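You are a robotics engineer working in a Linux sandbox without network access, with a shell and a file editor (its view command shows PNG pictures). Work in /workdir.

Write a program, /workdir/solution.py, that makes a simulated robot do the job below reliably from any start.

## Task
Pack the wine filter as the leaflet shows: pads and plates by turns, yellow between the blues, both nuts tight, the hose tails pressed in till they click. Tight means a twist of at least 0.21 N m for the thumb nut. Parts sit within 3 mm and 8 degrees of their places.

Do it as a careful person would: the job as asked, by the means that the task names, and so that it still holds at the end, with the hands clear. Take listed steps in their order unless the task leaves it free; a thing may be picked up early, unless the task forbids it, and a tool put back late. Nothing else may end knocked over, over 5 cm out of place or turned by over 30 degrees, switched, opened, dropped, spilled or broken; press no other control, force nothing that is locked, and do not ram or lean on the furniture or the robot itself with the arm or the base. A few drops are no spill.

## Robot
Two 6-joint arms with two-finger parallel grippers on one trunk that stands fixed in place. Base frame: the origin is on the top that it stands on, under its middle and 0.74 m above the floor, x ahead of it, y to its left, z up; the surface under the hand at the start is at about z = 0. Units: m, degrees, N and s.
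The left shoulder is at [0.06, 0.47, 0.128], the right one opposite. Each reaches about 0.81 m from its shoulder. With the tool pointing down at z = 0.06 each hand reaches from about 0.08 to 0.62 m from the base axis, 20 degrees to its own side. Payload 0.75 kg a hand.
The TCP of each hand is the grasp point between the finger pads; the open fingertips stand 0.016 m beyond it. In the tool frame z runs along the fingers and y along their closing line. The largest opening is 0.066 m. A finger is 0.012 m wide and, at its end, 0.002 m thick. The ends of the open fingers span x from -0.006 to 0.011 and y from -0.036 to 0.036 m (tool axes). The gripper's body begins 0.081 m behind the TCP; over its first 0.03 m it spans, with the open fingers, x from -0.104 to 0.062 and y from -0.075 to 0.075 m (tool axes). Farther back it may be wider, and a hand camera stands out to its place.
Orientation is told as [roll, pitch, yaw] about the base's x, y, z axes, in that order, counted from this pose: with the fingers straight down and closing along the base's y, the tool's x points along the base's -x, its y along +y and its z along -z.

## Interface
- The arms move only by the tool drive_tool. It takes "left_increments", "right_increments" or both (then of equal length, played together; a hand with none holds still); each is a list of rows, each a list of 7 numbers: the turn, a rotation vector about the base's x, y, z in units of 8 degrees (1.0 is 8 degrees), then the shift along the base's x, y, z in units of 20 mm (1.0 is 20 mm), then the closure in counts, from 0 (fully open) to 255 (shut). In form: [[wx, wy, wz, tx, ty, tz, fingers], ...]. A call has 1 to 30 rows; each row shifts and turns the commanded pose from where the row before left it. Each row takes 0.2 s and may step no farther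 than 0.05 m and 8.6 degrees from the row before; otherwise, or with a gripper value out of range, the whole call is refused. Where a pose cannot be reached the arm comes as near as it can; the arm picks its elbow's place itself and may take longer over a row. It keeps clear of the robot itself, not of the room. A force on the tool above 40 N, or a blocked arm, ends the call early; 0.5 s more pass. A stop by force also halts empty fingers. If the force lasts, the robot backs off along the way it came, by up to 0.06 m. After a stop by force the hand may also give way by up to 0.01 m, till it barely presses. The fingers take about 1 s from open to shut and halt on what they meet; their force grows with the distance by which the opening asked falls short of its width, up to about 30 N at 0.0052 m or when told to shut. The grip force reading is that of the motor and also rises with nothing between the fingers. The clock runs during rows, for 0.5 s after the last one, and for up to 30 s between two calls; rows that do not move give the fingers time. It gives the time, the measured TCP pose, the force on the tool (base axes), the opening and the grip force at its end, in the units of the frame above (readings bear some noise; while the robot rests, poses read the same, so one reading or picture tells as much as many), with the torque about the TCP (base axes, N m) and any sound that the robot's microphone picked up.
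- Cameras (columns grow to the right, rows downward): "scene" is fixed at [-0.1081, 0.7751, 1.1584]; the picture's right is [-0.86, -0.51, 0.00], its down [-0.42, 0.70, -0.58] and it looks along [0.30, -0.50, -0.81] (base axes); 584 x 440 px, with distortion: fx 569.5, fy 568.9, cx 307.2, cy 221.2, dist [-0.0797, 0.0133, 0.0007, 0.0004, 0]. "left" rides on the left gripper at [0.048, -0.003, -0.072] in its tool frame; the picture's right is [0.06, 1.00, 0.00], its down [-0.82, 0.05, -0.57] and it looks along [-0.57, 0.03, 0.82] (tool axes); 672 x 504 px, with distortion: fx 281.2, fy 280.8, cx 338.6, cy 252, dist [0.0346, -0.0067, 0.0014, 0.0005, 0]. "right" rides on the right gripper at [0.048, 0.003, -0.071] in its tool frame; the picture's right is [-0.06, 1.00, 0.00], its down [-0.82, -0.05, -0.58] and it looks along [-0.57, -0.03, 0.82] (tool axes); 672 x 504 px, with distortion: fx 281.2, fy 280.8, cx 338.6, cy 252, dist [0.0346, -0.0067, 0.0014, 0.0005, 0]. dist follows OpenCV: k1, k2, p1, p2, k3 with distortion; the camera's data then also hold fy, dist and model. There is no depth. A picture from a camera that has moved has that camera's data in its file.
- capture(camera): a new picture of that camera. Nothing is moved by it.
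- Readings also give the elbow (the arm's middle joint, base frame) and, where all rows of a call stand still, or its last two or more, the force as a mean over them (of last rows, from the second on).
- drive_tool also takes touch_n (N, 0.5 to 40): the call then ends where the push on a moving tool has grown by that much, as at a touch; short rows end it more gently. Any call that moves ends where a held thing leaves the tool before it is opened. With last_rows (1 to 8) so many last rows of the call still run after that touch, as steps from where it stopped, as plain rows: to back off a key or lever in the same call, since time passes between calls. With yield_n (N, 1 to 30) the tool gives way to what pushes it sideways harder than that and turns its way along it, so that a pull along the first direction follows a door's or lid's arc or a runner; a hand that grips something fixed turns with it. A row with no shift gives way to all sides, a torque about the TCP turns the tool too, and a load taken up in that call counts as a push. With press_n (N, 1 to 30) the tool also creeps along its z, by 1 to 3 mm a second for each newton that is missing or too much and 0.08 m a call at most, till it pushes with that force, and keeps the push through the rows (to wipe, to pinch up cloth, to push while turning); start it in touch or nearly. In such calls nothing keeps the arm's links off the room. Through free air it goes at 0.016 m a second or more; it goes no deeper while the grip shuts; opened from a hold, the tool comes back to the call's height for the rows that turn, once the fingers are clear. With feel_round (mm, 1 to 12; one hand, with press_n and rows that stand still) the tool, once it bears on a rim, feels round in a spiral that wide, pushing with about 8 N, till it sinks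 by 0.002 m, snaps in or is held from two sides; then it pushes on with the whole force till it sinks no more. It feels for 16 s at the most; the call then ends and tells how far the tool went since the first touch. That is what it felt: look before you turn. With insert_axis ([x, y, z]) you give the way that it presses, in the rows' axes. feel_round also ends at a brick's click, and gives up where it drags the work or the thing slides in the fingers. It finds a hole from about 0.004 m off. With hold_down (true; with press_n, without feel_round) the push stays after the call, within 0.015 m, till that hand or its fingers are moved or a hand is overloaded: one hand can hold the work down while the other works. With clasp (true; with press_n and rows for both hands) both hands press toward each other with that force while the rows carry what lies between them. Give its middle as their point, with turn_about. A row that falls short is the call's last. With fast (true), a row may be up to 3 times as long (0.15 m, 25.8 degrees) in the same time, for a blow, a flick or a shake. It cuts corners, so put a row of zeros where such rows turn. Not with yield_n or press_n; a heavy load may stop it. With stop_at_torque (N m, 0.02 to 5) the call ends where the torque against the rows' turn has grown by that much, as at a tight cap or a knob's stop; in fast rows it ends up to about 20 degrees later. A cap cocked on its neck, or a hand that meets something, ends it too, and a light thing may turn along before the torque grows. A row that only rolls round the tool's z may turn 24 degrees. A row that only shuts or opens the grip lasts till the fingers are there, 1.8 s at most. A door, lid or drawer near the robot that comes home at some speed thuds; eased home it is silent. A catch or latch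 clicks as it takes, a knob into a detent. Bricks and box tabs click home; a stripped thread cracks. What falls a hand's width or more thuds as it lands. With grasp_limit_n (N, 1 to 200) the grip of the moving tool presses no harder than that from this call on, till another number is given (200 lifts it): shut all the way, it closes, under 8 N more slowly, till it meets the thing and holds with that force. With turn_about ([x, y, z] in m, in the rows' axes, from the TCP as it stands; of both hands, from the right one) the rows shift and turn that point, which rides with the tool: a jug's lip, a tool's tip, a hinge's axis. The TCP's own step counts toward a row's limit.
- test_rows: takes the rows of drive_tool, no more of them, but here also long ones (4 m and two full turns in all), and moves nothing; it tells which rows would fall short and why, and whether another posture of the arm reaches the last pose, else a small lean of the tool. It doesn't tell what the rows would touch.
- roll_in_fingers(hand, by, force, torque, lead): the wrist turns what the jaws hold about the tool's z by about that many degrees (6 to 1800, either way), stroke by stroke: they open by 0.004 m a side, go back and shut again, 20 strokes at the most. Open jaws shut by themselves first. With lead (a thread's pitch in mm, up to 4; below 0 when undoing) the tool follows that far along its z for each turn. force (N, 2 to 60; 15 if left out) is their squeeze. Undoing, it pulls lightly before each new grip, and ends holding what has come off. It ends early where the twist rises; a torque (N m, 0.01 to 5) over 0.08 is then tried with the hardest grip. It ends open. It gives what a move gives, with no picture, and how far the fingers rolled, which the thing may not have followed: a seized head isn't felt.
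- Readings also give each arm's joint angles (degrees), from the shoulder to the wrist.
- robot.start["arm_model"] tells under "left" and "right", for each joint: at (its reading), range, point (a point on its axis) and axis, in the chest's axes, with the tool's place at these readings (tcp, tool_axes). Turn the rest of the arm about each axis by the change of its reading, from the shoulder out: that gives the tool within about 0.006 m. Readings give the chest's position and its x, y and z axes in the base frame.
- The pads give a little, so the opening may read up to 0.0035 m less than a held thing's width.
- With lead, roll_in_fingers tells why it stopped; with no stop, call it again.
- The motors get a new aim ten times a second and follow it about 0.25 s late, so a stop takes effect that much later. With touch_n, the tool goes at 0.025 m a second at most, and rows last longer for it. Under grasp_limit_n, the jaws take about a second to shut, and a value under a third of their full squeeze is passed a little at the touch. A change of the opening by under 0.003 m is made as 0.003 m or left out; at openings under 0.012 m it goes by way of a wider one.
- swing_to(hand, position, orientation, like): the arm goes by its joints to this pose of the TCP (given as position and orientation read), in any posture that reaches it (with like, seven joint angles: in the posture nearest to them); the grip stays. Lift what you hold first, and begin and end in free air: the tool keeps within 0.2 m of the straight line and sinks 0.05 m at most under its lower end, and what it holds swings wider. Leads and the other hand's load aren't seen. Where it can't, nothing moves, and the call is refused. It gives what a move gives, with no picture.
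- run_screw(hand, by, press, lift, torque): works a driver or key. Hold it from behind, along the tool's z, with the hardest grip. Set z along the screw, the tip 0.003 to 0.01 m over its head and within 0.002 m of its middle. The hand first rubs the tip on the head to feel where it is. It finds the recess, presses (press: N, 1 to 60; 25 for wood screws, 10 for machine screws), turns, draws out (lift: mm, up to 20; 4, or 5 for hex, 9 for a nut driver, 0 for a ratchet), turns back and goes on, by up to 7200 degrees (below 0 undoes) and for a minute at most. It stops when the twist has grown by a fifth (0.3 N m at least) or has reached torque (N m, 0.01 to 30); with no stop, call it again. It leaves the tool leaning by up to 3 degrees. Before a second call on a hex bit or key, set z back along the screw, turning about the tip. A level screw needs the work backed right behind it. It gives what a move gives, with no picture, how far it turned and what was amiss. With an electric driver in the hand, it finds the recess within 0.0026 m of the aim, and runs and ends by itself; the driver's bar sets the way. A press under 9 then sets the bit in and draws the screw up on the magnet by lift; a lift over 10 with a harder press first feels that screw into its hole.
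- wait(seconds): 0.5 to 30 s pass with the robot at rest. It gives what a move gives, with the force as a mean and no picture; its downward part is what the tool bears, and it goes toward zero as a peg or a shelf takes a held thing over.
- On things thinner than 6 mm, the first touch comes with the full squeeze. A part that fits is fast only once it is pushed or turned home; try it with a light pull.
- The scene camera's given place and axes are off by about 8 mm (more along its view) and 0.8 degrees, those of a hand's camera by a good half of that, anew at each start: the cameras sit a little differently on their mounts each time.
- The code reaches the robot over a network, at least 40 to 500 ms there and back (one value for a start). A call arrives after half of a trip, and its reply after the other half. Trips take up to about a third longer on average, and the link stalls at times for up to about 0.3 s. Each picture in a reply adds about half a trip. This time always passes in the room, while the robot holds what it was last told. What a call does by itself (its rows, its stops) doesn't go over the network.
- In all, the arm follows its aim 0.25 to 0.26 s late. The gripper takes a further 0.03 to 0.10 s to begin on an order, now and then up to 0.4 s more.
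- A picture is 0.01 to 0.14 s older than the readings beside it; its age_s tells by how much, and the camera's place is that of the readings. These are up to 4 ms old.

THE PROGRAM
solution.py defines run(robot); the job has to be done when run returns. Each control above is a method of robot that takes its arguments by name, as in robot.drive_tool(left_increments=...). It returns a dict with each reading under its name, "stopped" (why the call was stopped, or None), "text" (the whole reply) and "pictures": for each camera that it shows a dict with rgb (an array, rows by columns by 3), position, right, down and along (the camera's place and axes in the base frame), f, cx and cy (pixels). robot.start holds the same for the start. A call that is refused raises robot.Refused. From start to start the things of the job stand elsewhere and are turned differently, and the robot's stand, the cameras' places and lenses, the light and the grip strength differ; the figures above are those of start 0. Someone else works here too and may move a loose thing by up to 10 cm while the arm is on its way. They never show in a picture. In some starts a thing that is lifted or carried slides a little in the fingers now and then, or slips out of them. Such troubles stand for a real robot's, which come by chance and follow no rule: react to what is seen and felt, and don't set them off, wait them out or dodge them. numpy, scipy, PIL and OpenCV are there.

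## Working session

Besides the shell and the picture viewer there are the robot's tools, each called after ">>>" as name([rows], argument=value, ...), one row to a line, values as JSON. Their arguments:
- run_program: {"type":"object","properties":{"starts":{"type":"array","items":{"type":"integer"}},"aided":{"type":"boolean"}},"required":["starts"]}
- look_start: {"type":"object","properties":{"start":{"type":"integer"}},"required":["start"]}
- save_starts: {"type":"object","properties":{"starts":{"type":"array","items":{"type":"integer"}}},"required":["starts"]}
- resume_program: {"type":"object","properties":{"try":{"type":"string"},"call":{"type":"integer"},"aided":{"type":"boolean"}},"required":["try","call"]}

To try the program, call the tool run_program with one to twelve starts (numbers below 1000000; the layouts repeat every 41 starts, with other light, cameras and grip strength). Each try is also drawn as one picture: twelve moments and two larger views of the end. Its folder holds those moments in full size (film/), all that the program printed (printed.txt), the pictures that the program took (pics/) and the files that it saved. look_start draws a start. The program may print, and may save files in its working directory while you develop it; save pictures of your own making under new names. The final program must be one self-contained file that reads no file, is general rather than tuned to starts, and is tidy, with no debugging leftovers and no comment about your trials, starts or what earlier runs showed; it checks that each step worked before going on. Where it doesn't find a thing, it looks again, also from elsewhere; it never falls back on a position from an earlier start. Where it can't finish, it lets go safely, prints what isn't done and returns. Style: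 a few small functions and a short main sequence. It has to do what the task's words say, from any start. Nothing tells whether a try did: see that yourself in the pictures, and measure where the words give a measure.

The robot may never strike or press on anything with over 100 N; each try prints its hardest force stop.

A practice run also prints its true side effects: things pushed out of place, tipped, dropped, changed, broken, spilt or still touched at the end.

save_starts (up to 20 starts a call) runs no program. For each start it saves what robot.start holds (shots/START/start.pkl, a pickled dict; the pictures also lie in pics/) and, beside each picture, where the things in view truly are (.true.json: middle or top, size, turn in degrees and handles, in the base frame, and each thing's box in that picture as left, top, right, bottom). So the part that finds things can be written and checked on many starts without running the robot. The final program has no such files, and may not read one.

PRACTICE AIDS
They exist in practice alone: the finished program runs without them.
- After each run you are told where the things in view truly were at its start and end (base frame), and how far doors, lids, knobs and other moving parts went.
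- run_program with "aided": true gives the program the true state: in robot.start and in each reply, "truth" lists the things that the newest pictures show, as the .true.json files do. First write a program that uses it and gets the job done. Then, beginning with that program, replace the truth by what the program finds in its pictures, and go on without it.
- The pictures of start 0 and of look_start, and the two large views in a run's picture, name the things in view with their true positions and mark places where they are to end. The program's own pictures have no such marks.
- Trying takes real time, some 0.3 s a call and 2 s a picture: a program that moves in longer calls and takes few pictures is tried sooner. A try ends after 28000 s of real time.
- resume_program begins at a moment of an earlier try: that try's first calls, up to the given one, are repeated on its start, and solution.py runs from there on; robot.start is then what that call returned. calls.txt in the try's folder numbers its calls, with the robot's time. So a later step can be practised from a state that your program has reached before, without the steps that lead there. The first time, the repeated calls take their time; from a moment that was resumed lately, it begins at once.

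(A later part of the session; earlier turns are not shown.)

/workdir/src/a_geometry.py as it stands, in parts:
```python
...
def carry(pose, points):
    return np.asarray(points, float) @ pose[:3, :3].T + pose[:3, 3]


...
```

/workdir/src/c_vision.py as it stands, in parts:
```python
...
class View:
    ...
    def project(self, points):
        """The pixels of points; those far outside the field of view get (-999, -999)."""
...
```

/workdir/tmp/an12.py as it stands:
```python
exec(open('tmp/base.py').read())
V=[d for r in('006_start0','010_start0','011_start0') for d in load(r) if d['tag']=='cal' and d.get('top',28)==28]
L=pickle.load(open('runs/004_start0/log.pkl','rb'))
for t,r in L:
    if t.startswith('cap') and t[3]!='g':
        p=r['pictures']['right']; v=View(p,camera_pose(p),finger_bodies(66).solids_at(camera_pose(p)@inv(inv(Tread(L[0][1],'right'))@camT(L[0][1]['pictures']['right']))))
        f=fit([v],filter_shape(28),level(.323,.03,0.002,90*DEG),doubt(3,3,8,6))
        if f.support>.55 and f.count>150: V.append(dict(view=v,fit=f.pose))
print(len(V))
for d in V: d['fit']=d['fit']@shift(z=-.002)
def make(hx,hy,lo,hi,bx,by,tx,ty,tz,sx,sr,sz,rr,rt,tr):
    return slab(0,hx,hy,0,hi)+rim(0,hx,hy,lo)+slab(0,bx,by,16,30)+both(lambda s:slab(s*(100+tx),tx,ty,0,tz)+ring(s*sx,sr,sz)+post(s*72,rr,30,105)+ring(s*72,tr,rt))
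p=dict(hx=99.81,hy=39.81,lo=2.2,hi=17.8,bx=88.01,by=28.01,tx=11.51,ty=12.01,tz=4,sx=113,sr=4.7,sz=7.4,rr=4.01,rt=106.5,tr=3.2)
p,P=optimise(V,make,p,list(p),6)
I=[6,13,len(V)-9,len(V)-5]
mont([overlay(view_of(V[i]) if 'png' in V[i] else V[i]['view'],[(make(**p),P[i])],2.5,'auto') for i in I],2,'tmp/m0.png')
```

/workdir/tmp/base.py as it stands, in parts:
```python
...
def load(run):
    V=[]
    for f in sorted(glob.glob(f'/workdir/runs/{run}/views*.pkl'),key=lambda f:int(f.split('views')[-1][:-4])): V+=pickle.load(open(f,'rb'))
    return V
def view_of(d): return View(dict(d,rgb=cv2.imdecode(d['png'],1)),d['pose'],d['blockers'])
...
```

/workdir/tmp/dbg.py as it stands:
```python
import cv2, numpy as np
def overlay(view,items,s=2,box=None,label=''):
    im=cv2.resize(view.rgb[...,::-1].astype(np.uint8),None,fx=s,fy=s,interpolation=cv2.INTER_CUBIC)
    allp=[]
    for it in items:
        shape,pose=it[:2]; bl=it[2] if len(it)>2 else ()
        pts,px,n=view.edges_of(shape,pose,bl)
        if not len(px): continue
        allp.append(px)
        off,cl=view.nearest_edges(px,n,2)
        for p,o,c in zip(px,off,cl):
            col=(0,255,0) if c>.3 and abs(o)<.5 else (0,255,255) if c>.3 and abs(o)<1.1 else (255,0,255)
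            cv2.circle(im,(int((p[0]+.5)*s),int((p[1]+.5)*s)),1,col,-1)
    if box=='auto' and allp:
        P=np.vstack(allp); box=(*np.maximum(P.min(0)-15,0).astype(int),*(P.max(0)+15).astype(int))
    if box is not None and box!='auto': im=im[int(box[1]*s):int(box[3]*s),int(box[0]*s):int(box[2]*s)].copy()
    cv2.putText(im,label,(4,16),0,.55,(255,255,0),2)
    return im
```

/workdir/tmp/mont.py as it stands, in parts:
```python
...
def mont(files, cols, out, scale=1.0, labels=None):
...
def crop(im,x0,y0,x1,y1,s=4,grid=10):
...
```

View /workdir/tmp/m0.png

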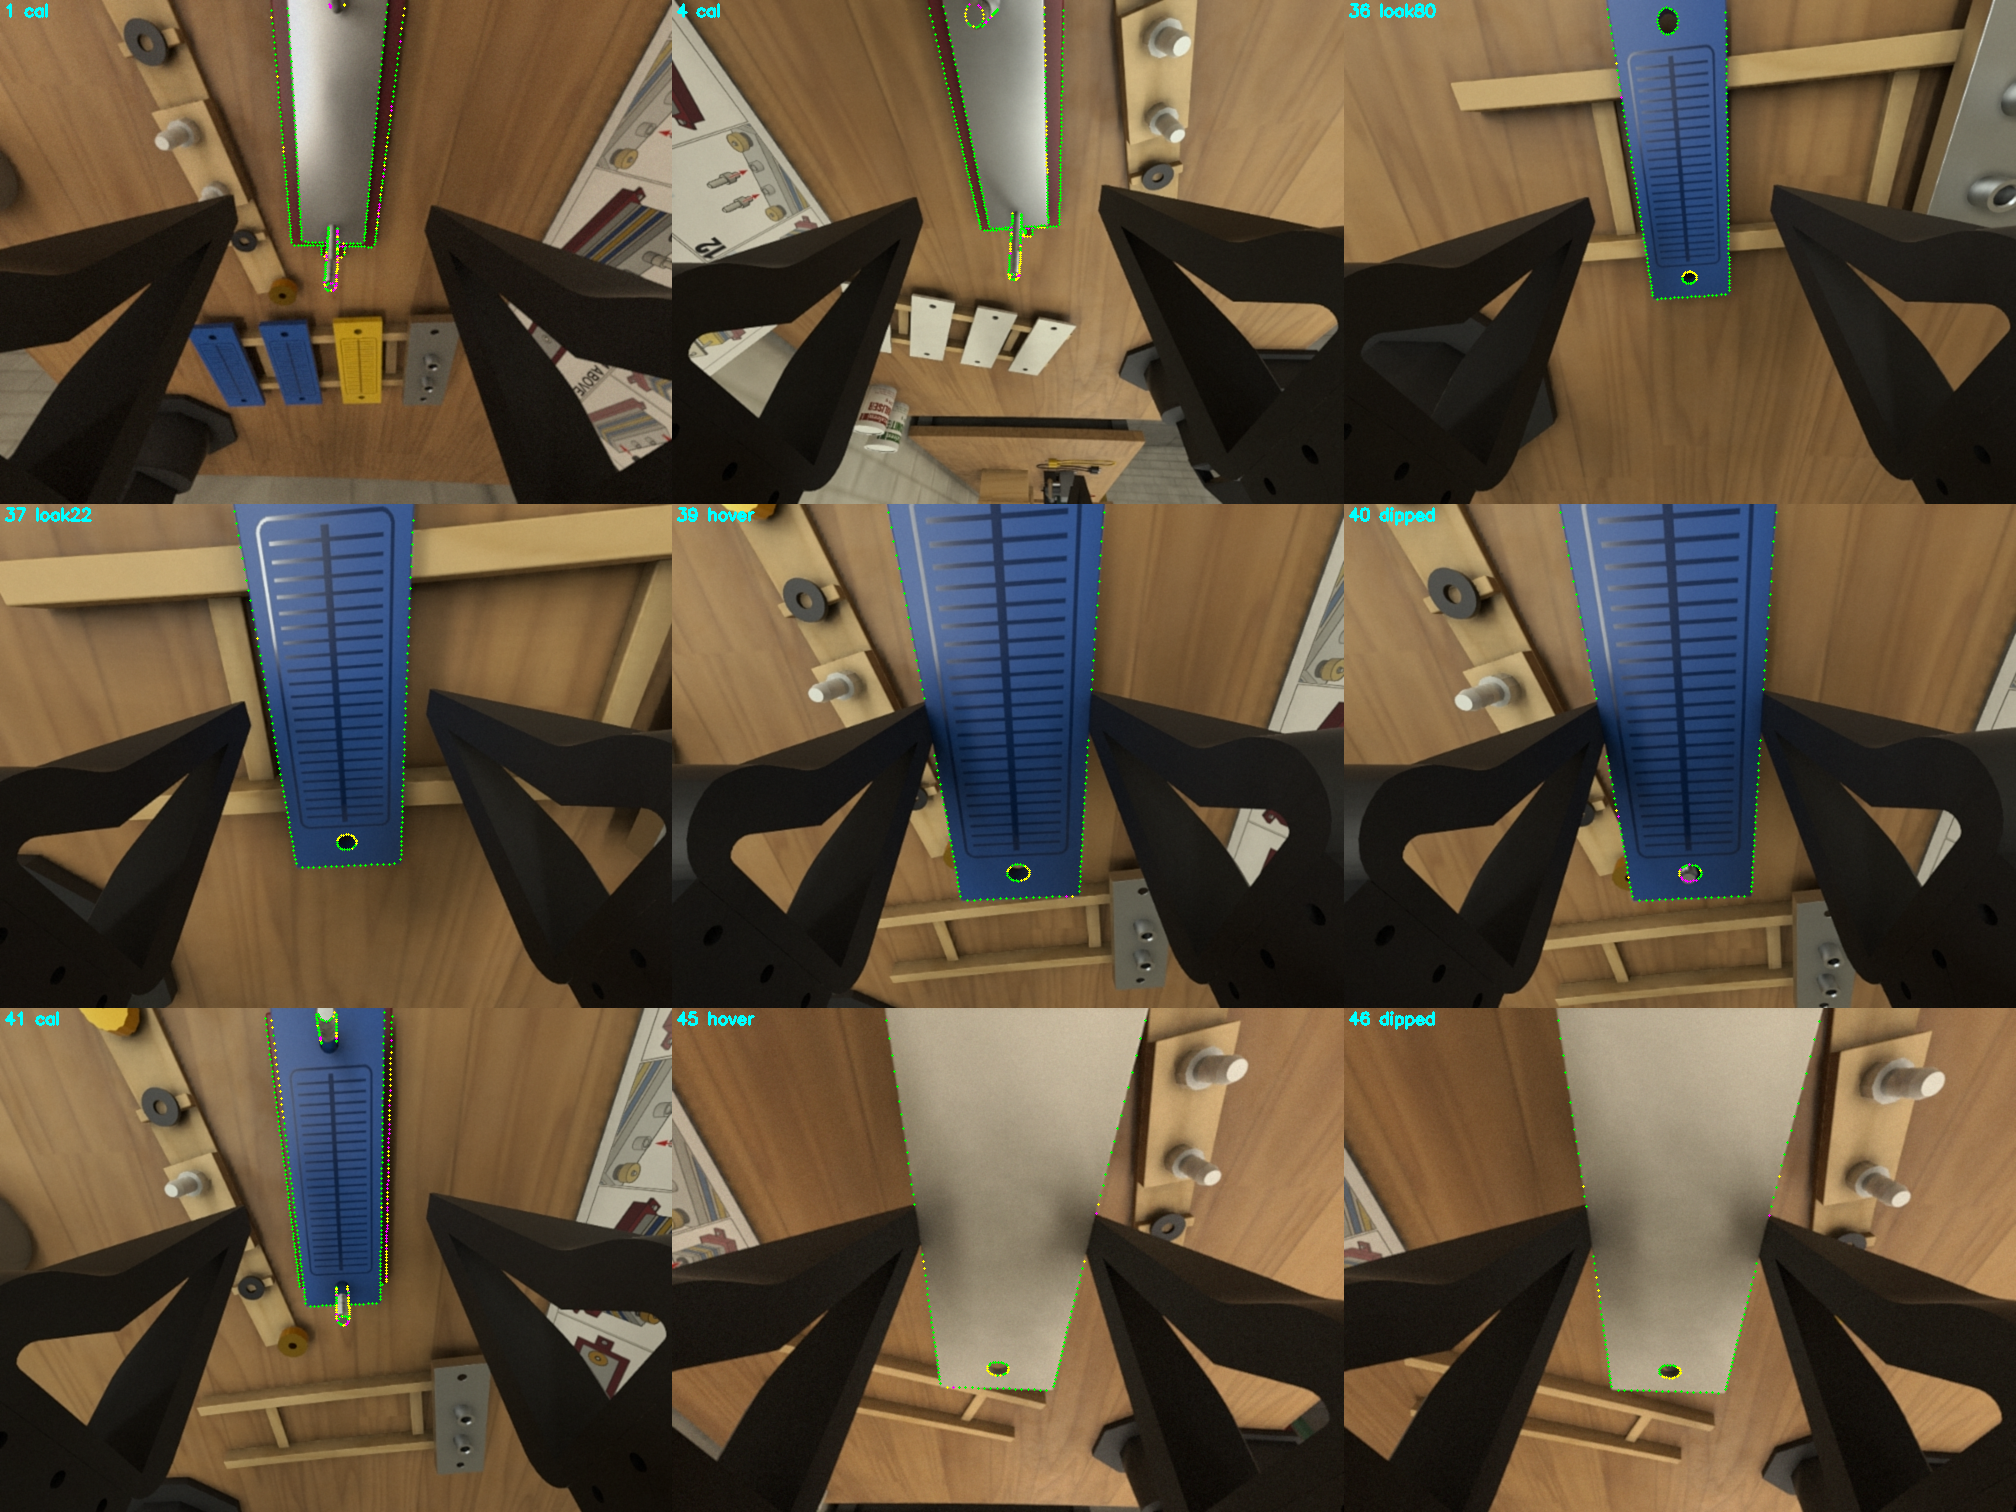

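```bash
cd /workdir; sed -i "s/^for t,r in L:/S0=pickle.load(open('shots\/0\/start.pkl','rb'))\nfor t,r in L:/; s/L\[0\]\[1\]/S0/g; s/P\[i\])\],2.5/P[i])],2/" tmp/an12.py; python3 tmp/an12.py
```

```text
41
0.789 {'hx': 99.79, 'hy': 39.78, 'lo': 1.52, 'hi': 17.76, 'bx': 88.11, 'by': 27.98, 'tx': 11.28, 'ty': 12.21, 'tz': 3.31, 'sx': 112.53, 'sr': 4.64, 'sz': 6.88, 'rr': 3.83, 'rt': 106.62, 'tr': 3.17}
0.819 {'hx': 99.73, 'hy': 39.76, 'lo': 1.32, 'hi': 17.75, 'bx': 88.05, 'by': 27.96, 'tx': 11.22, 'ty': 12.26, 'tz': 3.25, 'sx': 112.35, 'sr': 4.64, 'sz': 6.86, 'rr': 3.76, 'rt': 106.59, 'tr': 3.14}
0.821 {'hx': 99.7, 'hy': 39.75, 'lo': 1.17, 'hi': 17.76, 'bx': 88.01, 'by': 27.95, 'tx': 11.2, 'ty': 12.31, 'tz': 3.24, 'sx': 112.27, 'sr': 4.65, 'sz': 6.91, 'rr': 3.75, 'rt': 106.59, 'tr': 3.09}
0.823 {'hx': 99.68, 'hy': 39.75, 'lo': 1.1, 'hi': 17.77, 'bx': 87.99, 'by': 27.95, 'tx': 11.2, 'ty': 12.32, 'tz': 3.2, 'sx': 112.23, 'sr': 4.64, 'sz': 6.94, 'rr': 3.74, 'rt': 106.61, 'tr': 3.05}
0.824 {'hx': 99.66, 'hy': 39.75, 'lo': 1.07, 'hi': 17.77, 'bx': 87.97, 'by': 27.95, 'tx': 11.2, 'ty': 12.33, 'tz': 3.17, 'sx': 112.2, 'sr': 4.64, 'sz': 6.95, 'rr': 3.74, 'rt': 106.62, 'tr': 3.02}
0.824 {'hx': 99.66, 'hy': 39.75, 'lo': 1.07, 'hi': 17.77, 'bx': 87.97, 'by': 27.94, 'tx': 11.2, 'ty': 12.33, 'tz': 3.15, 'sx': 112.19, 'sr': 4.65, 'sz': 6.95, 'rr': 3.74, 'rt': 106.62, 'tr': 3.0}
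sd [0.06 0.03 0.15 0.06 0.05 0.02 0.05 0.04 0.14 0.08 0.03 0.11 0.01 0.1  0.02]
```

```bash
cd /workdir; cat > tmp/v4.py <<'E'
exec(open('tmp/base.py').read())
V=[d for d in load('011_start0') if d['tag']=='cal']
ims=[]
for i,pt in((1,(.072,0,.1)),(1,(-.072,0,.1)),(7,(.072,0,.1)),(7,(-.072,0,.1)),(8,(-.072,0,.1)),(1,(.105,0,.01)),(7,(-.105,0,.01)),(8,(-.105,0,.01)),(2,(.105,0,.01)),(9,(.09,.02,.01))):
    v=view_of(V[i]); p=v.project(carry(V[i]['fit'],[pt]))[0].astype(int); p=np.clip(p,50,(622,454))
    ims.append(crop(v.rgb[...,::-1].astype(np.uint8),p[0]-50,p[1]-50,p[0]+50,p[1]+50,4,0))
mont(ims,5,'tmp/m0.png')
E
python3 tmp/v4.py
```

```text
(no output)
```

View /workdir/tmp/m0.png

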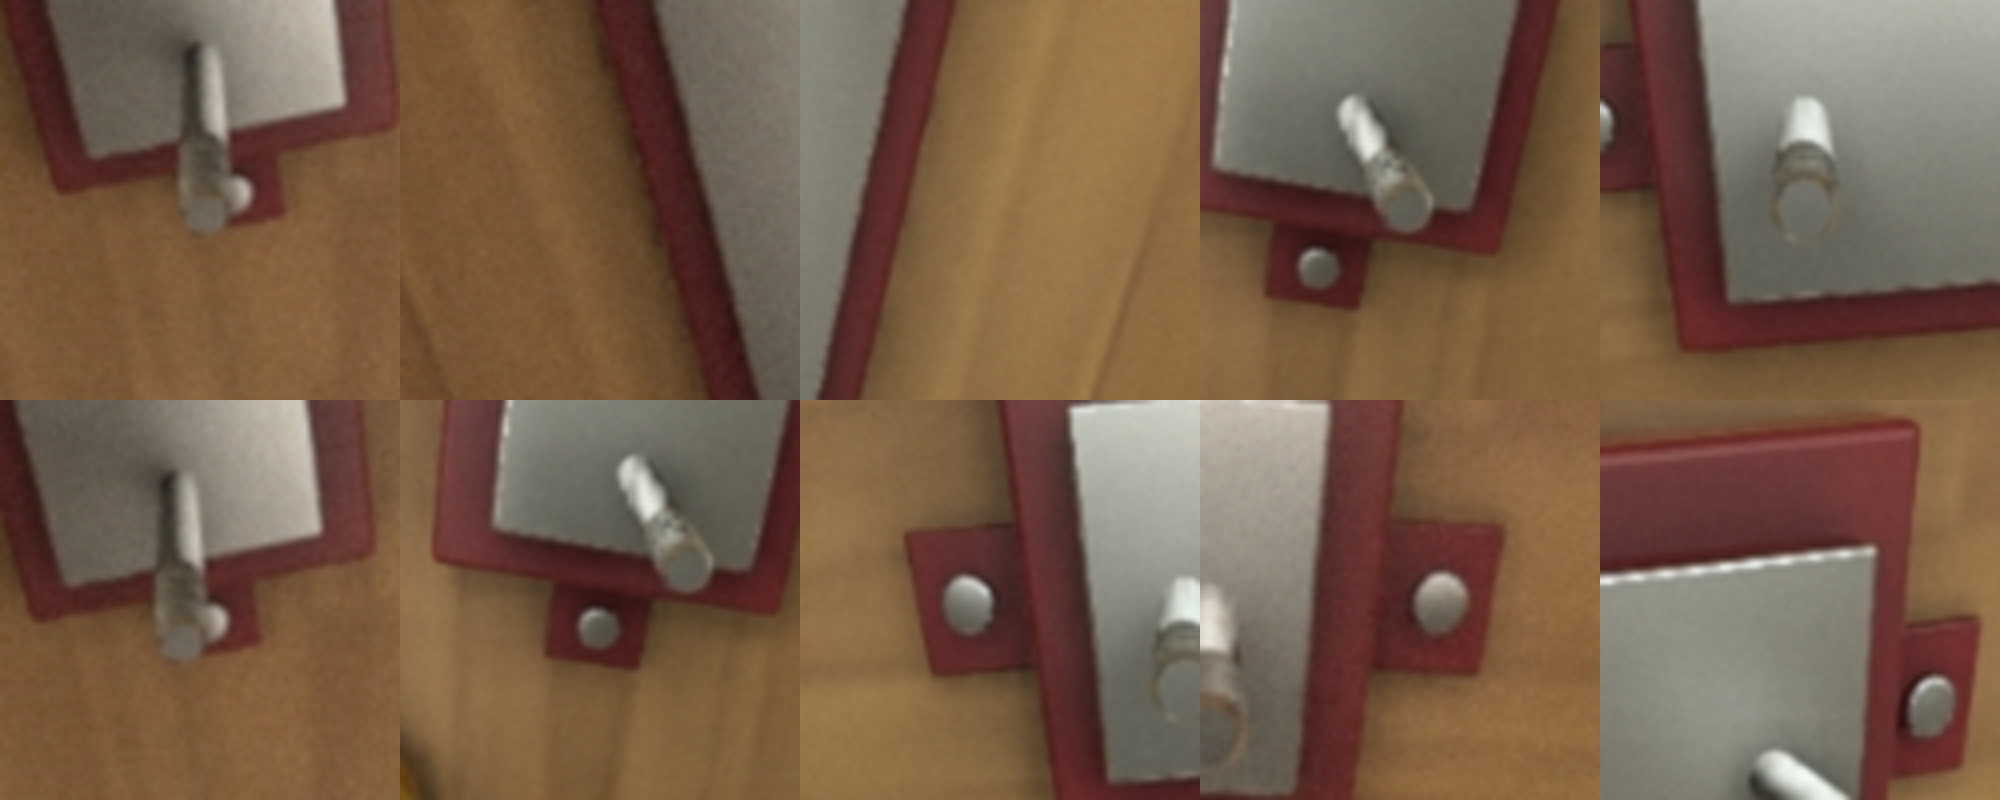

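```bash
cd /workdir && ls && ls src tmp runs && cat mk.sh && cat src/a_geometry.py src/b_things.py
```

```text
__pycache__
mk.sh
pics
runs
shots
solution.py
src
start0
tmp
runs:
002_start1
004_start0
005_start0
005_start2
005_start4
006_start0
007_start0
008_start0
009_start0
010_start0
011_start0

src:
a_geometry.py
b_things.py
c_vision.py
d_arm.py

tmp:
an1.py
an10.py
an11.py
an12.py
an2.py
an3.py
an4.py
an5.py
an6.py
an7.py
an8.py
an9.py
ba0.py
base.py
col.py
dbg.py
fing.py
kin.pkl
lay.py
layouts.pkl
lib.py
m0.png
m1.png
mont.py
plot.py
t1.py
v1.py
v2.py
v3.py
v4.py
x_dbg.py
x_e1.py
x_e2.py
x_e3.py
x_e4.py
x_e5.py
x_h.py
#!/bin/bash
# usage: mk.sh extra files...
cd /workdir; cat src/[a-m]_*.py "$@" > solution.py; python3 -m py_compile solution.py && wc -l solution.py
"""Packs the wine filter: pads and plates by turns, pressure plate, washers, nuts, hose tails.

Things are found by their colour and placed by fitting their edges to the hand cameras'
pictures. While one hand brings a part to the filter, the other one watches it from the side.
Lengths are in metres; poses are 4 x 4 matrices in the base frame.
"""
import itertools
from collections import namedtuple

import cv2
import numpy as np
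from scipy.spatial import ConvexHull
from scipy.spatial.transform import Rotation

MM = 0.001
DEG = np.pi / 180
DOWN = np.diag([-1.0, 1.0, -1.0, 1.0])
norm = np.linalg.norm
inv = np.linalg.inv


class Trouble(Exception):
    """A step did not work."""


# ---------------------------------------------------------------- poses

def pose_of(rotation=np.eye(3), position=(0, 0, 0)):
    pose = np.eye(4)
    pose[:3, :3], pose[:3, 3] = rotation, position
    return pose


def shift(x=0.0, y=0.0, z=0.0):
    return pose_of(position=(x, y, z))


def turn(axis, angle):
    return pose_of(Rotation.from_euler(axis, angle).as_matrix())


def squared_up(matrix):
    u, _, v = np.linalg.svd(matrix)
    return u @ v


def carry(pose, points):
    return np.asarray(points, float) @ pose[:3, :3].T + pose[:3, 3]


def twist(start, end):
    """The rotation vector and the shift that lead from one pose to another."""
    rotation = Rotation.from_matrix(end[:3, :3] @ start[:3, :3].T).as_rotvec()
    return np.r_[rotation, end[:3, 3] - start[:3, 3]]


def nudged(pose, step):
    return pose_of(Rotation.from_rotvec(step[:3]).as_matrix() @ pose[:3, :3], pose[:3, 3] + step[3:])


def lever(arm):
    """The matrix that turns a twist about one point into the twist about a point so far from it."""
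    return np.block([[np.eye(3), np.zeros((3, 3))], [np.cross(arm, np.eye(3)), np.eye(3)]])


def heading(pose):
    return np.arctan2(pose[1, 0], pose[0, 0])


def tilt(pose):
    return np.arccos(np.clip(pose[2, 2], -1, 1))


def level(x, y, z, yaw=0.0):
    return shift(x, y, z) @ turn("z", yaw)


def apart(a, b):
    """The distance between two poses as seen from above."""
    return norm(a[:2, 3] - b[:2, 3])


def wrapped(angle, period=2 * np.pi):
    return (angle + period / 2) % period - period / 2


# ---------------------------------------------------------------- shapes (given in mm)

class Shape:
    """Edge points with their directions, upright cylinders, and the convex solids that hide edges."""

    def __init__(self, edges=(), posts=(), solids=()):
        self.edges = np.reshape(edges, (-1, 6))
        self.posts, self.solids = list(posts), list(solids)

    def __add__(self, other):
        return Shape(np.r_[self.edges, other.edges], self.posts + other.posts, self.solids + other.solids)

    def solids_at(self, pose):
        return [planes @ inv(pose) for planes in self.solids]

    def outline(self, eye):
        """The edges, with the sides of the cylinders as they are seen from a point."""
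        edges = [self.edges]
        for x, radius, low, high in self.posts:
            sight = eye[:2] - (x, 0)
            spread = np.arccos(min(radius / max(norm(sight), 1e-6), 1.0))
            for angle in np.arctan2(sight[1], sight[0]) + np.array([-spread, spread]):
                side = x + radius * np.cos(angle), radius * np.sin(angle)
                edges.append([(*side, z, 0, 0, 1) for z in np.arange(low + MM, high, 2 * MM)])
        return np.vstack(edges)


def line(start, end, spacing=3.0):
    start, end = np.array(start, float), np.array(end, float)
    count = max(int(norm(end - start) / spacing), 2)
    points = start + np.outer(np.arange(1, count) / count, end - start)
    return Shape(np.c_[points * MM, np.tile((end - start) / norm(end - start), (count - 1, 1))])


def rim(x, half_x, half_y, z):
    corners = [(x + a * half_x, b * half_y, z) for a, b in ((-1, -1), (1, -1), (1, 1), (-1, 1))]
    return sum((line(corners[i - 1], corners[i]) for i in range(4)), Shape())


def ring(x, radius, z):
    angles = np.linspace(0, 2 * np.pi, int(14 + 2 * radius), endpoint=False)
    cos, sin = np.cos(angles), np.sin(angles)
    return Shape(np.c_[(x + radius * cos) * MM, radius * sin * MM, z * MM + 0 * cos, -sin, cos, 0 * cos])


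def solid(corners, grown=-0.25):
    planes = np.unique(ConvexHull(np.array(list(corners)) * MM).equations.round(7), axis=0)
    return Shape(solids=[planes - (0, 0, 0, grown * MM)])


def slab(x, half_x, half_y, low, high):
    """A box with the edges of its top."""
    corners = itertools.product((x - half_x, x + half_x), (-half_y, half_y), (low, high))
    return rim(x, half_x, half_y, high) + solid(corners)


def post(x, radius, low, high):
    """An upright cylinder with its two sides."""
    corners = np.r_[ring(x, radius, low).edges, ring(x, radius, high).edges][:, :3] / MM
    return Shape(posts=[np.array([x, radius, low, high]) * MM]) + solid(corners)


def hidden(points, eye, solids):
    """Which of the points lie behind one of the solids."""
    behind = np.zeros(len(points), bool)
    for planes in solids:
        outside = planes[:, :3] @ eye + planes[:, 3]
        rate = (points - eye) @ planes[:, :3].T + 1e-12
        crossing = -outside / rate
        enters = np.where(rate < 0, crossing, 0).max(axis=1).clip(min=0)
        leaves = np.where(rate > 0, crossing, 1).min(axis=1).clip(max=1)
        behind |= enters < leaves
    return behind


# ---------------------------------------------------------------- the things (sizes in mm)

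ROD_X, ROD_TOP, BED_TOP, SOCKET_X = 72, 105, 28, 24
FINGER_X, FINGER_END = 2.5, 16


def both(make):
    return make(-1) + make(1)


def finger_edges(width):
    def one(side):
        def at(x, y, z):
            return x + FINGER_X, side * (width / 2 + y), z
        return (line(at(5, 0, 16), at(-5, 0, 16), 1) + line(at(5, 1.4, 16), at(11.5, 19.3, -19.7), 1.5)
                + line(at(-5, 0, 16), at(-20, 4.2, -30), 2))
    return both(one)


def finger_bodies(width):
    tip = [(5, 0, 16), (-5, 0, 16), (5, 2, 16), (-5, 2, 16), (13.6, 0, -31), (13.6, 26, -31), (-20, 4, -30), (-20, 26, -30)]
    root = [(13, 2, -27), (13, 26, -27), (23, 6, -46), (23, 60, -46), (-20, 4, -30), (-33, 8, -65), (-33, 60, -65)]

    def one(side):
        return sum((solid([(x + FINGER_X, side * (width / 2 + y), z) for x, y, z in corners], 0.8)
                    for corners in (tip, root)), Shape())
    return both(one)


FILTER = (slab(0, 99.8, 39.8, 0, 15.8) + rim(0, 99.8, 39.8, 0.2)
          + both(lambda side: slab(side * 111.5, 11.5, 12, 0, 2) + ring(side * 113, 4.7, 5.4)))


def filter_shape(top):
    return FILTER + slab(0, 88, 28, 16, top) + both(lambda side: post(side * ROD_X, 4, top, 104) + ring(side * ROD_X, 3.2, ROD_TOP))


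def plate_shape(thickness):
    return slab(0, 88, 28, 0, thickness) + rim(0, 88, 28, 0) + both(lambda side: ring(side * ROD_X, 4.75, thickness))


def drum(x, radius, low, high):
    return post(x, radius, low, high) + ring(x, radius, low) + ring(x, radius, high)


# A part's origin is the middle of its underside. It is gripped across its width, with the fingertips at a height.
Kind = namedtuple("Kind", "name shape length width thickness fingertips")
PAD = Kind("filter pad", plate_shape(4), 176, 56, 4, -3)
BLUE = Kind("blue filter plate", plate_shape(8), 176, 56, 8, -2)
YELLOW = BLUE._replace(name="yellow filter plate")
PRESSURE = Kind("pressure plate", plate_shape(12) + both(lambda side: drum(side * SOCKET_X, 9, 12, 24) + ring(side * SOCKET_X, 5.5, 24)), 176, 56, 12, -1)
WASHER = Kind("thick washer", drum(0, 12, 0, 4) + ring(0, 4.5, 4), 24, 24, 4, -2)
NUT = Kind("thumb nut", drum(0, 15, 0, 16) + ring(0, 4, 16), 30, 30, 16, 3)
TAIL = Kind("hose tail", drum(0, 9, 11, 23) + post(0, 5.5, 23, 44) + ring(0, 4.5, 48), 18, 18, 48, 14)
```

```bash
cd /workdir && cat src/c_vision.py src/d_arm.py
```

```text
# ---------------------------------------------------------------- pictures

class View:
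    """A picture, the pose of its camera, and the solids that stand in its way."""

    def __init__(self, picture, pose, blockers=()):
        self.pose, self.blockers = pose, list(blockers)
        self.rgb = picture["rgb"].astype(np.float32)
        self.focal = np.array([picture["f"], picture.get("fy", picture["f"])])
        self.centre = np.array([picture["cx"], picture["cy"]])
        self.dist = np.array(picture.get("dist", np.zeros(5)), float)
        self.smooth = cv2.GaussianBlur(self.rgb, (0, 0), 1.0)
        dx, dy = (cv2.Sobel(self.smooth, -1, *order, scale=1 / 8) for order in ((1, 0), (0, 1)))
        xx, yy, xy = (dx * dx).sum(2), (dy * dy).sum(2), (dx * dy).sum(2)
        self.grain = np.dstack([xx - yy, 2 * xy]) / (xx + yy + 30)[..., None]

    def move_to(self, pose):
        self.blockers = [planes @ self.pose @ inv(pose) for planes in self.blockers]
        self.pose = pose

    def project(self, points):
        """The pixels of points; those far outside the field of view get (-999, -999)."""
        local = carry(inv(self.pose), points)
        x, y = (local[..., i] / np.maximum(local[..., 2], 1e-4) for i in (0, 1))
        k1, k2, p1, p2, k3 = self.dist
        rr = x * x + y * y
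        gain = 1 + rr * (k1 + rr * (k2 + rr * k3))
        bent = np.stack([x * gain + 2 * p1 * x * y + p2 * (rr + 2 * x * x),
                         y * gain + 2 * p2 * x * y + p1 * (rr + 2 * y * y)], axis=-1)
        return np.where((rr < 3)[..., None], bent * self.focal + self.centre, -999.0)

    def inside(self, pixels, margin=4):
        return ((pixels >= margin) & (pixels < np.array(self.rgb.shape[1::-1]) - margin)).all(axis=-1)

    def sees(self, points, blockers=()):
        return self.inside(self.project(points)) & ~hidden(points, self.pose[:3, 3], [*self.blockers, *blockers])

    def edges_of(self, shape, pose, blockers=()):
        """The visible edge points of a shape, their pixels, and their normals in the picture."""
        edges = shape.outline(carry(inv(pose), self.pose[:3, 3]))
        points, along = carry(pose, edges[:, :3]), edges[:, 3:] @ pose[:3, :3].T
        seen = self.sees(points, [*shape.solids_at(pose), *blockers])
        points, along = points[seen], along[seen]
        pixels = self.project(points)
        step = self.project(points + 1e-4 * along) - pixels
        return points, pixels, step[:, ::-1] * (1, -1) / (norm(step, axis=1, keepdims=True) + 1e-12)

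    def slopes(self, points, normals, origin):
        """How far edge points move along their normals for a twist about the origin."""
        local = carry(inv(self.pose), points)
        across = normals * self.focal / local[:, 2:]
        pull = np.c_[across, -(across * local[:, :2]).sum(1) / local[:, 2]] @ self.pose[:3, :3].T
        return np.c_[np.cross(points - origin, pull), pull]

    def nearest_edges(self, pixels, normals, reach):
        """The offset to the likeliest edge along each normal, and that edge's clearness (0 to 1)."""
        offsets = np.arange(-reach - 1.5, reach + 1.6, 0.5)
        lines = pixels[:, None] + offsets[:, None] * normals[:, None]
        beside = (normals[:, ::-1] * (1, -1))[:, None]
        strips = [sampled(self.rgb, lines + k * beside, cv2.INTER_CUBIC) for k in (-1.2, 0, 1.2)]
        profile = sum(strips) / 3
        rise = norm(profile[:, 4:] + profile[:, 3:-1] - profile[:, 1:-3] - profile[:, :-4], axis=2) / 3
        skew = norm(strips[2] - strips[0], axis=2)[:, 3:-3] / 2.4
        before, peak, after, offsets = rise[:, :-2], rise[:, 1:-1], rise[:, 2:], offsets[3:-3]
        clear = peak ** 2 / (peak ** 2 + 30) * ((peak >= before) & (peak > after) & (skew < 0.7 * peak + 2))
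        best = np.arange(len(pixels)), (clear * peak ** 0.25 * np.exp(-(offsets / reach) ** 2)).argmax(axis=1)
        finer = 0.25 * (after - before)[best] / np.maximum((2 * peak - before - after)[best], 1e-6)
        return offsets[best[1]] + finer.clip(-0.5, 0.5), clear[best]


def sampled(image, pixels, method=cv2.INTER_LINEAR):
    return cv2.remap(image, pixels.astype(np.float32), None, method, borderMode=cv2.BORDER_REPLICATE)


# ---------------------------------------------------------------- fitting shapes to pictures

Fit = namedtuple("Fit", "pose support count covariance")


def doubt(tilt_deg, yaw_deg, side_mm, height_mm):
    """How far a guessed pose may be off, as the six parts of a twist."""
    return np.r_[np.array([tilt_deg, tilt_deg, yaw_deg]) * DEG, np.array([side_mm, side_mm, height_mm]) * MM]


def matches(views, shape, pose, reach, blockers):
    rows = [np.zeros((0, 8))]
    for view in views:
        points, pixels, normals = view.edges_of(shape, pose, blockers)
        if len(points):
            offsets, clear = view.nearest_edges(pixels, normals, reach)
            rows.append(np.c_[view.slopes(points, normals, pose[:3, 3]), offsets, clear])
    rows = np.vstack(rows)
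    return rows[:, :6], rows[:, 6], rows[:, 7]


def refine(views, shape, pose, guess, spread, blockers=(), reaches=(6, 4, 3, 2, 2, 2)):
    """Draws the shape's edges onto the nearest edges of the pictures."""
    prior = np.diag(spread ** -2.0)
    for reach in reaches:
        slopes, offsets, clear = matches(views, shape, pose, reach, blockers)
        step, scale = np.zeros(6), reach ** 2 / 8
        for width in (3 * scale, 1.5 * scale, scale):
            weighted = slopes.T * clear / (1 + ((offsets - slopes @ step) / width) ** 2) ** 2 / (0.5 + scale) ** 2
            knowledge = weighted @ slopes + prior
            step = np.linalg.solve(knowledge, weighted @ offsets + prior @ twist(pose, guess))
        pose = nudged(pose, step)
    agreed = np.minimum(2 * clear, 1) * np.exp(-(offsets - slopes @ step) ** 2)
    return Fit(pose, agreed.sum() / max(len(agreed), 1), agreed.sum(), inv(knowledge))


def likely_shifts(view, shape, pose, span, blockers):
    """The pose, shifted across the picture to where its outline suits best, each with its score."""
    points, pixels, normals = view.edges_of(shape, pose, blockers)
    if len(points) < 8:
        return []
    metres = np.median(carry(inv(view.pose), points)[:, 2]) / view.focal[0]
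    count = min(int(span / metres / 1.5) + 1, 30)
    steps = np.arange(-count, count + 1) * 1.5
    grid = np.stack(np.meshgrid(steps, steps), axis=-1)
    few = slice(None, None, 1 + len(points) // 150)
    grain = sampled(view.grain, pixels[few] + grid.reshape(-1, 1, 2))
    wanted = np.c_[normals[few, 0] ** 2 - normals[few, 1] ** 2, 2 * normals[few, 0] * normals[few, 1]]
    score = (grain.reshape(len(grain), -1) @ wanted.ravel()).reshape(grid.shape[:2]) / len(wanted)
    peaks = score == cv2.dilate(score, np.ones((5, 5)))
    best = np.argsort(-score[peaks])[:3]
    return [(value, shift(*view.pose[:3, :2] @ move * metres) @ pose)
            for value, move in zip(score[peaks][best], grid[peaks][best])]


def fit(views, shape, guess, spread, blockers=()):
    """The pose near the guess at which the shape suits the pictures best."""
    sight = guess[:3, 3] - views[0].pose[:3, 3]
    deeper, turned = np.r_[0, 0, 0, spread[3:] * sight / norm(sight)], np.r_[0, 0, spread[2], 0, 0, 0]
    shifts = [found for a in (-1.2, 0, 1.2) for b in (-1.2, 0, 1.2) for found in likely_shifts(
        views[0], shape, nudged(guess, a * deeper + b * turned), 2.5 * spread[3:].max(), blockers)]
    starts = [guess] + [pose for _, pose in sorted(shifts, key=lambda found: -found[0])[:6]]
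    fits = [refine(views, shape, start, guess, spread, blockers) for start in starts]
    return max(fits, key=lambda found: found.count * found.support - norm(twist(guess, found.pose) / spread) ** 2 / 4)


def camera_pose(picture):
    return pose_of(squared_up(np.c_[picture["right"], picture["down"], picture["along"]]), picture["position"])


# ---------------------------------------------------------------- arms

JOINTS = [0, 1, 3, 4, 5, 6]
ROW_UNITS = np.repeat([8 * DEG, 20 * MM], 3)
WIDEST = 66


class Linkage(namedtuple("Linkage", "rest limits pivots axes tool")):
    """The geometry of an arm."""

    def forward(self, joints):
        """The tool's pose, and the twist that each joint gives it."""
        pose, axes, pivots = np.eye(4), [], []
        for axis, pivot, angle in zip(self.axes, self.pivots, joints - self.rest):
            axes.append(pose[:3, :3] @ axis)
            pivots.append(carry(pose, pivot))
            rotation = cv2.Rodrigues(axis * angle)[0]
            pose = pose @ pose_of(rotation, pivot - rotation @ pivot)
        pose = pose @ self.tool
        return pose, np.c_[axes, np.cross(axes, pose[:3, 3] - pivots)].T

    def inverse(self, pose, joints):
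        for _ in range(25):
            reached, rates = self.forward(joints)
            step = np.linalg.solve(rates.T @ rates + 1e-5 * np.eye(6), rates.T @ twist(reached, pose))
            joints = joints + step / max(1, 2 * abs(step[:5]).max())
            if norm(step) < 1e-5:
                break
        return joints

    def posture(self, pose):
        return wrapped(self.inverse(pose, self.rest))

    def reaches(self, pose, stretch=0.592):
        """Whether the arm gets to the pose without standing straight or at a joint's end."""
        if norm(carry(pose @ inv(self.tool), self.pivots[4]) - self.pivots[1]) > stretch:
            return False
        joints = self.posture(pose)
        room = np.minimum(joints - self.limits[:, 0], self.limits[:, 1] - joints)
        return norm(twist(self.forward(joints)[0], pose)) < MM and min(room.min(), joints[4] / 2) > 6 * DEG

    def path(self, start, end, pace):
        """Postures, a row apart, that take the tool straight from one posture to another."""
        first = self.forward(start)[0]
        way = twist(first, self.forward(end)[0])
        if abs(end[5] - start[5]) > 100 * DEG:
            middle = (start + end) / 2
            middle = self.inverse(pose_of(self.forward(middle)[0][:3, :3], first[:3, 3] + way[3:] / 2), middle)
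            return self.path(start, middle, pace) + self.path(middle, end, pace)
        count = 1 + int(max(norm(way[:3]) / (5 * DEG), norm(way[3:]) / (24 * MM)) / pace)
        return [self.inverse(nudged(first, way * part), start + (end - start) * part)
                for part in np.arange(1, count + 1) / count]

    def friction(self, joints):
        """The band within which the joints' commands may lie off them without moving them."""
        reach = norm((self.forward(joints)[0][:3, 3] - self.pivots[1])[:2])
        return -np.array([0.12, 3 * reach, 0.3, 0.1, 0.1, 0.1]) * DEG, np.array([0.12, 0.1, 0.3, 0.1, 0.1, 0.1]) * DEG

    def corrected(self, offsets, stand):
        return self._replace(rest=self.rest - offsets, pivots=carry(stand, self.pivots),
                             axes=self.axes @ stand[:3, :3].T, tool=stand @ self.tool)


class Arm:
    """An arm that makes up for its joints' friction and learns its errors from sights of the filter."""

    # Likely sizes of the errors: the joints' zeros, the camera's mount, the arm's stand.
    ERRORS = np.r_[np.array([1.5, 0.7, 0.7, 3, 3, 2]) * DEG, doubt(0.5, 0.5, 1, 0.5), 2 * DEG, 0.02, 0.02]

    def __init__(self, robot, side):
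        self.robot, self.side, self.sign = robot, side, 1 if side == "left" else -1
        model, chest = robot.start["arm_model"][side], np.array(robot.start["chest position"])
        at, limits, pivots, axes = (np.array(model[key])[JOINTS] for key in ("at", "range", "point", "axis"))
        self.told = self.true = Linkage(at * DEG, limits * DEG, pivots + chest, axes / norm(axes, axis=1)[:, None],
                                        pose_of(squared_up(np.transpose(model["tool_axes"])), model["tcp"] + chest))
        self.slack, self.closure, self.errors, self.sightings = np.zeros(6), 0, 0 * self.ERRORS, []
        self.note(robot.start)
        picture = robot.start["pictures"][side]
        self.told_mount = inv(self.told.forward(self.joints)[0]) @ camera_pose(picture)
        fingers = fit([View(picture, self.told_mount)], finger_edges(self.width), np.eye(4), doubt(0.4, 0.4, 4, 4))
        self.mount = self.first_mount = inv(fingers.pose) @ self.told_mount

    @property
    def pose(self):
        return self.true.forward(self.joints)[0]

    def note(self, reply):
        position, angles, joints, width, self.force = (np.array(reply[f"{self.side}_{key}"]) for key in (
            "position", "orientation", "joint angles", "grip_width", "wrist_force"))
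        pose = pose_of(Rotation.from_euler("xyz", angles * DEG).as_matrix(), position) @ DOWN
        self.joints, self.width = self.told.inverse(pose, joints[JOINTS] * DEG), float(width) / MM
        return reply

    def look(self):
        picture = self.robot.capture(camera=self.side)["pictures"][self.side]
        self.joints = self.told.inverse(camera_pose(picture) @ inv(self.told_mount), self.joints)
        return View(picture, self.pose @ self.mount, finger_bodies(self.width).solids_at(self.pose))

    def learn(self, view, sight, place):
        """Corrects the arm's errors, and the view, by a sight of the filter, which stands fixed at a place."""
        play = lever(place[:3, 3] - self.pose[:3, 3]) * doubt(0.1, 0.1, 0.25, 0.25)
        weight = inv(4 * sight.covariance + play @ play.T)
        self.sightings.append((self.joints, inv(view.pose) @ sight.pose, weight))
        for outlier in (1e9, 50, 20, 20):
            knowledge, pull = np.diag(self.ERRORS ** -2), -self.errors / self.ERRORS ** 2
            for joints, seen, weight in self.sightings:
                pose, rates = self.true.forward(joints)
                miss = twist(pose @ self.mount @ seen, place)
                rates = np.c_[lever(place[:3, 3] - pose[:3, 3]) @ np.c_[rates, np.kron(np.eye(2), pose[:3, :3])],
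                              lever(place[:3, 3])[:, 2:5]]
                weighted = rates.T @ weight / (1 + miss @ weight @ miss / outlier)
                knowledge, pull = knowledge + weighted @ rates, pull + weighted @ miss
            self.errors = self.errors + np.linalg.solve(knowledge, pull)
            self.true = self.told.corrected(self.errors[:6], level(*self.errors[13:], 0, self.errors[12]))
            self.mount = nudged(np.eye(4), self.errors[6:12]) @ self.first_mount
        view.move_to(self.pose @ self.mount)

    def drive(self, steps, **options):
        rows = [[*map(float, step / ROW_UNITS), self.closure] for step in [*steps, np.zeros(6)]]
        return self.note(self.robot.drive_tool(**{f"{self.side}_increments": rows}, **options))

    def open_to(self, width, force=200):
        self.closure = int(round(255 * np.clip(1 - width / WIDEST, 0, 1)))
        return self.drive([np.zeros(6)] * 2, grasp_limit_n=force)

    def follow(self, path, **options):
        """Runs through postures, leading each joint by as much as its friction holds it back."""
        for first in range(0, len(path), 29):
            leg = [self.joints, *path[first:first + 29]]
            commands = [self.joints + self.slack]
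            for before, joints in zip(leg, leg[1:]):
                self.slack = np.clip(self.slack + 8 * (joints - before), *self.told.friction(joints))
                commands.append(joints + self.slack)
            aims = [self.told.forward(command)[0] for command in commands]
            reply = self.drive(map(twist, aims, aims[1:]), **options)
            if reply["stopped"]:
                break
        return reply

    def move(self, *poses, pace=1.0, **options):
        postures = [self.joints, *map(self.true.posture, poses)]
        return self.follow(sum((self.true.path(*ends, pace) for ends in zip(postures, postures[1:])), []), **options)

    def settle(self, pose, tolerance):
        """Moves to the pose again and again, till the jerky joints have come to rest near enough."""
        for _ in range(8):
            if (abs(twist(self.pose, pose)) < tolerance).all():
                break
            self.move(pose)

    def drawn_in(self, pose):
        """The pose, shifted toward the shoulder till it is within reach."""
        inward = self.true.pivots[1][:2] - pose[:2, 3]
        poses = [shift(*inward * part) @ pose for part in np.arange(0, 0.4, 0.02)]
        return next((pose for pose in poses if self.true.reaches(pose, 0.6)), pose)

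    def travel(self, goal, height=0.16):
        """Goes to a pose over the top of everything, and in front of the leaflet."""
        stops = [self.drawn_in(pose_of(pose[:3, :3], (min(pose[0, 3], 0.42), pose[1, 3], max(pose[2, 3], height))))
                 for pose in (self.pose, goal)]
        self.move(*stops if apart(self.pose, goal) > 0.03 else (), goal)

    def vantage(self, point, yaw, distance):
        """A pose, as upright as can be reached, from which the tool points at a point."""
        away = np.arctan2(*(point - self.true.pivots[1])[1::-1])
        poses = [level(*point, away) @ turn("y", -lean * DEG) @ turn("z", yaw - away) @ DOWN @ shift(z=-distance)
                 for lean in range(0, 70, 10)]
        return next(filter(self.true.reaches, poses), None)

    def park(self):
        self.travel(shift(0.27, self.sign * 0.38, 0.2) @ DOWN)
```

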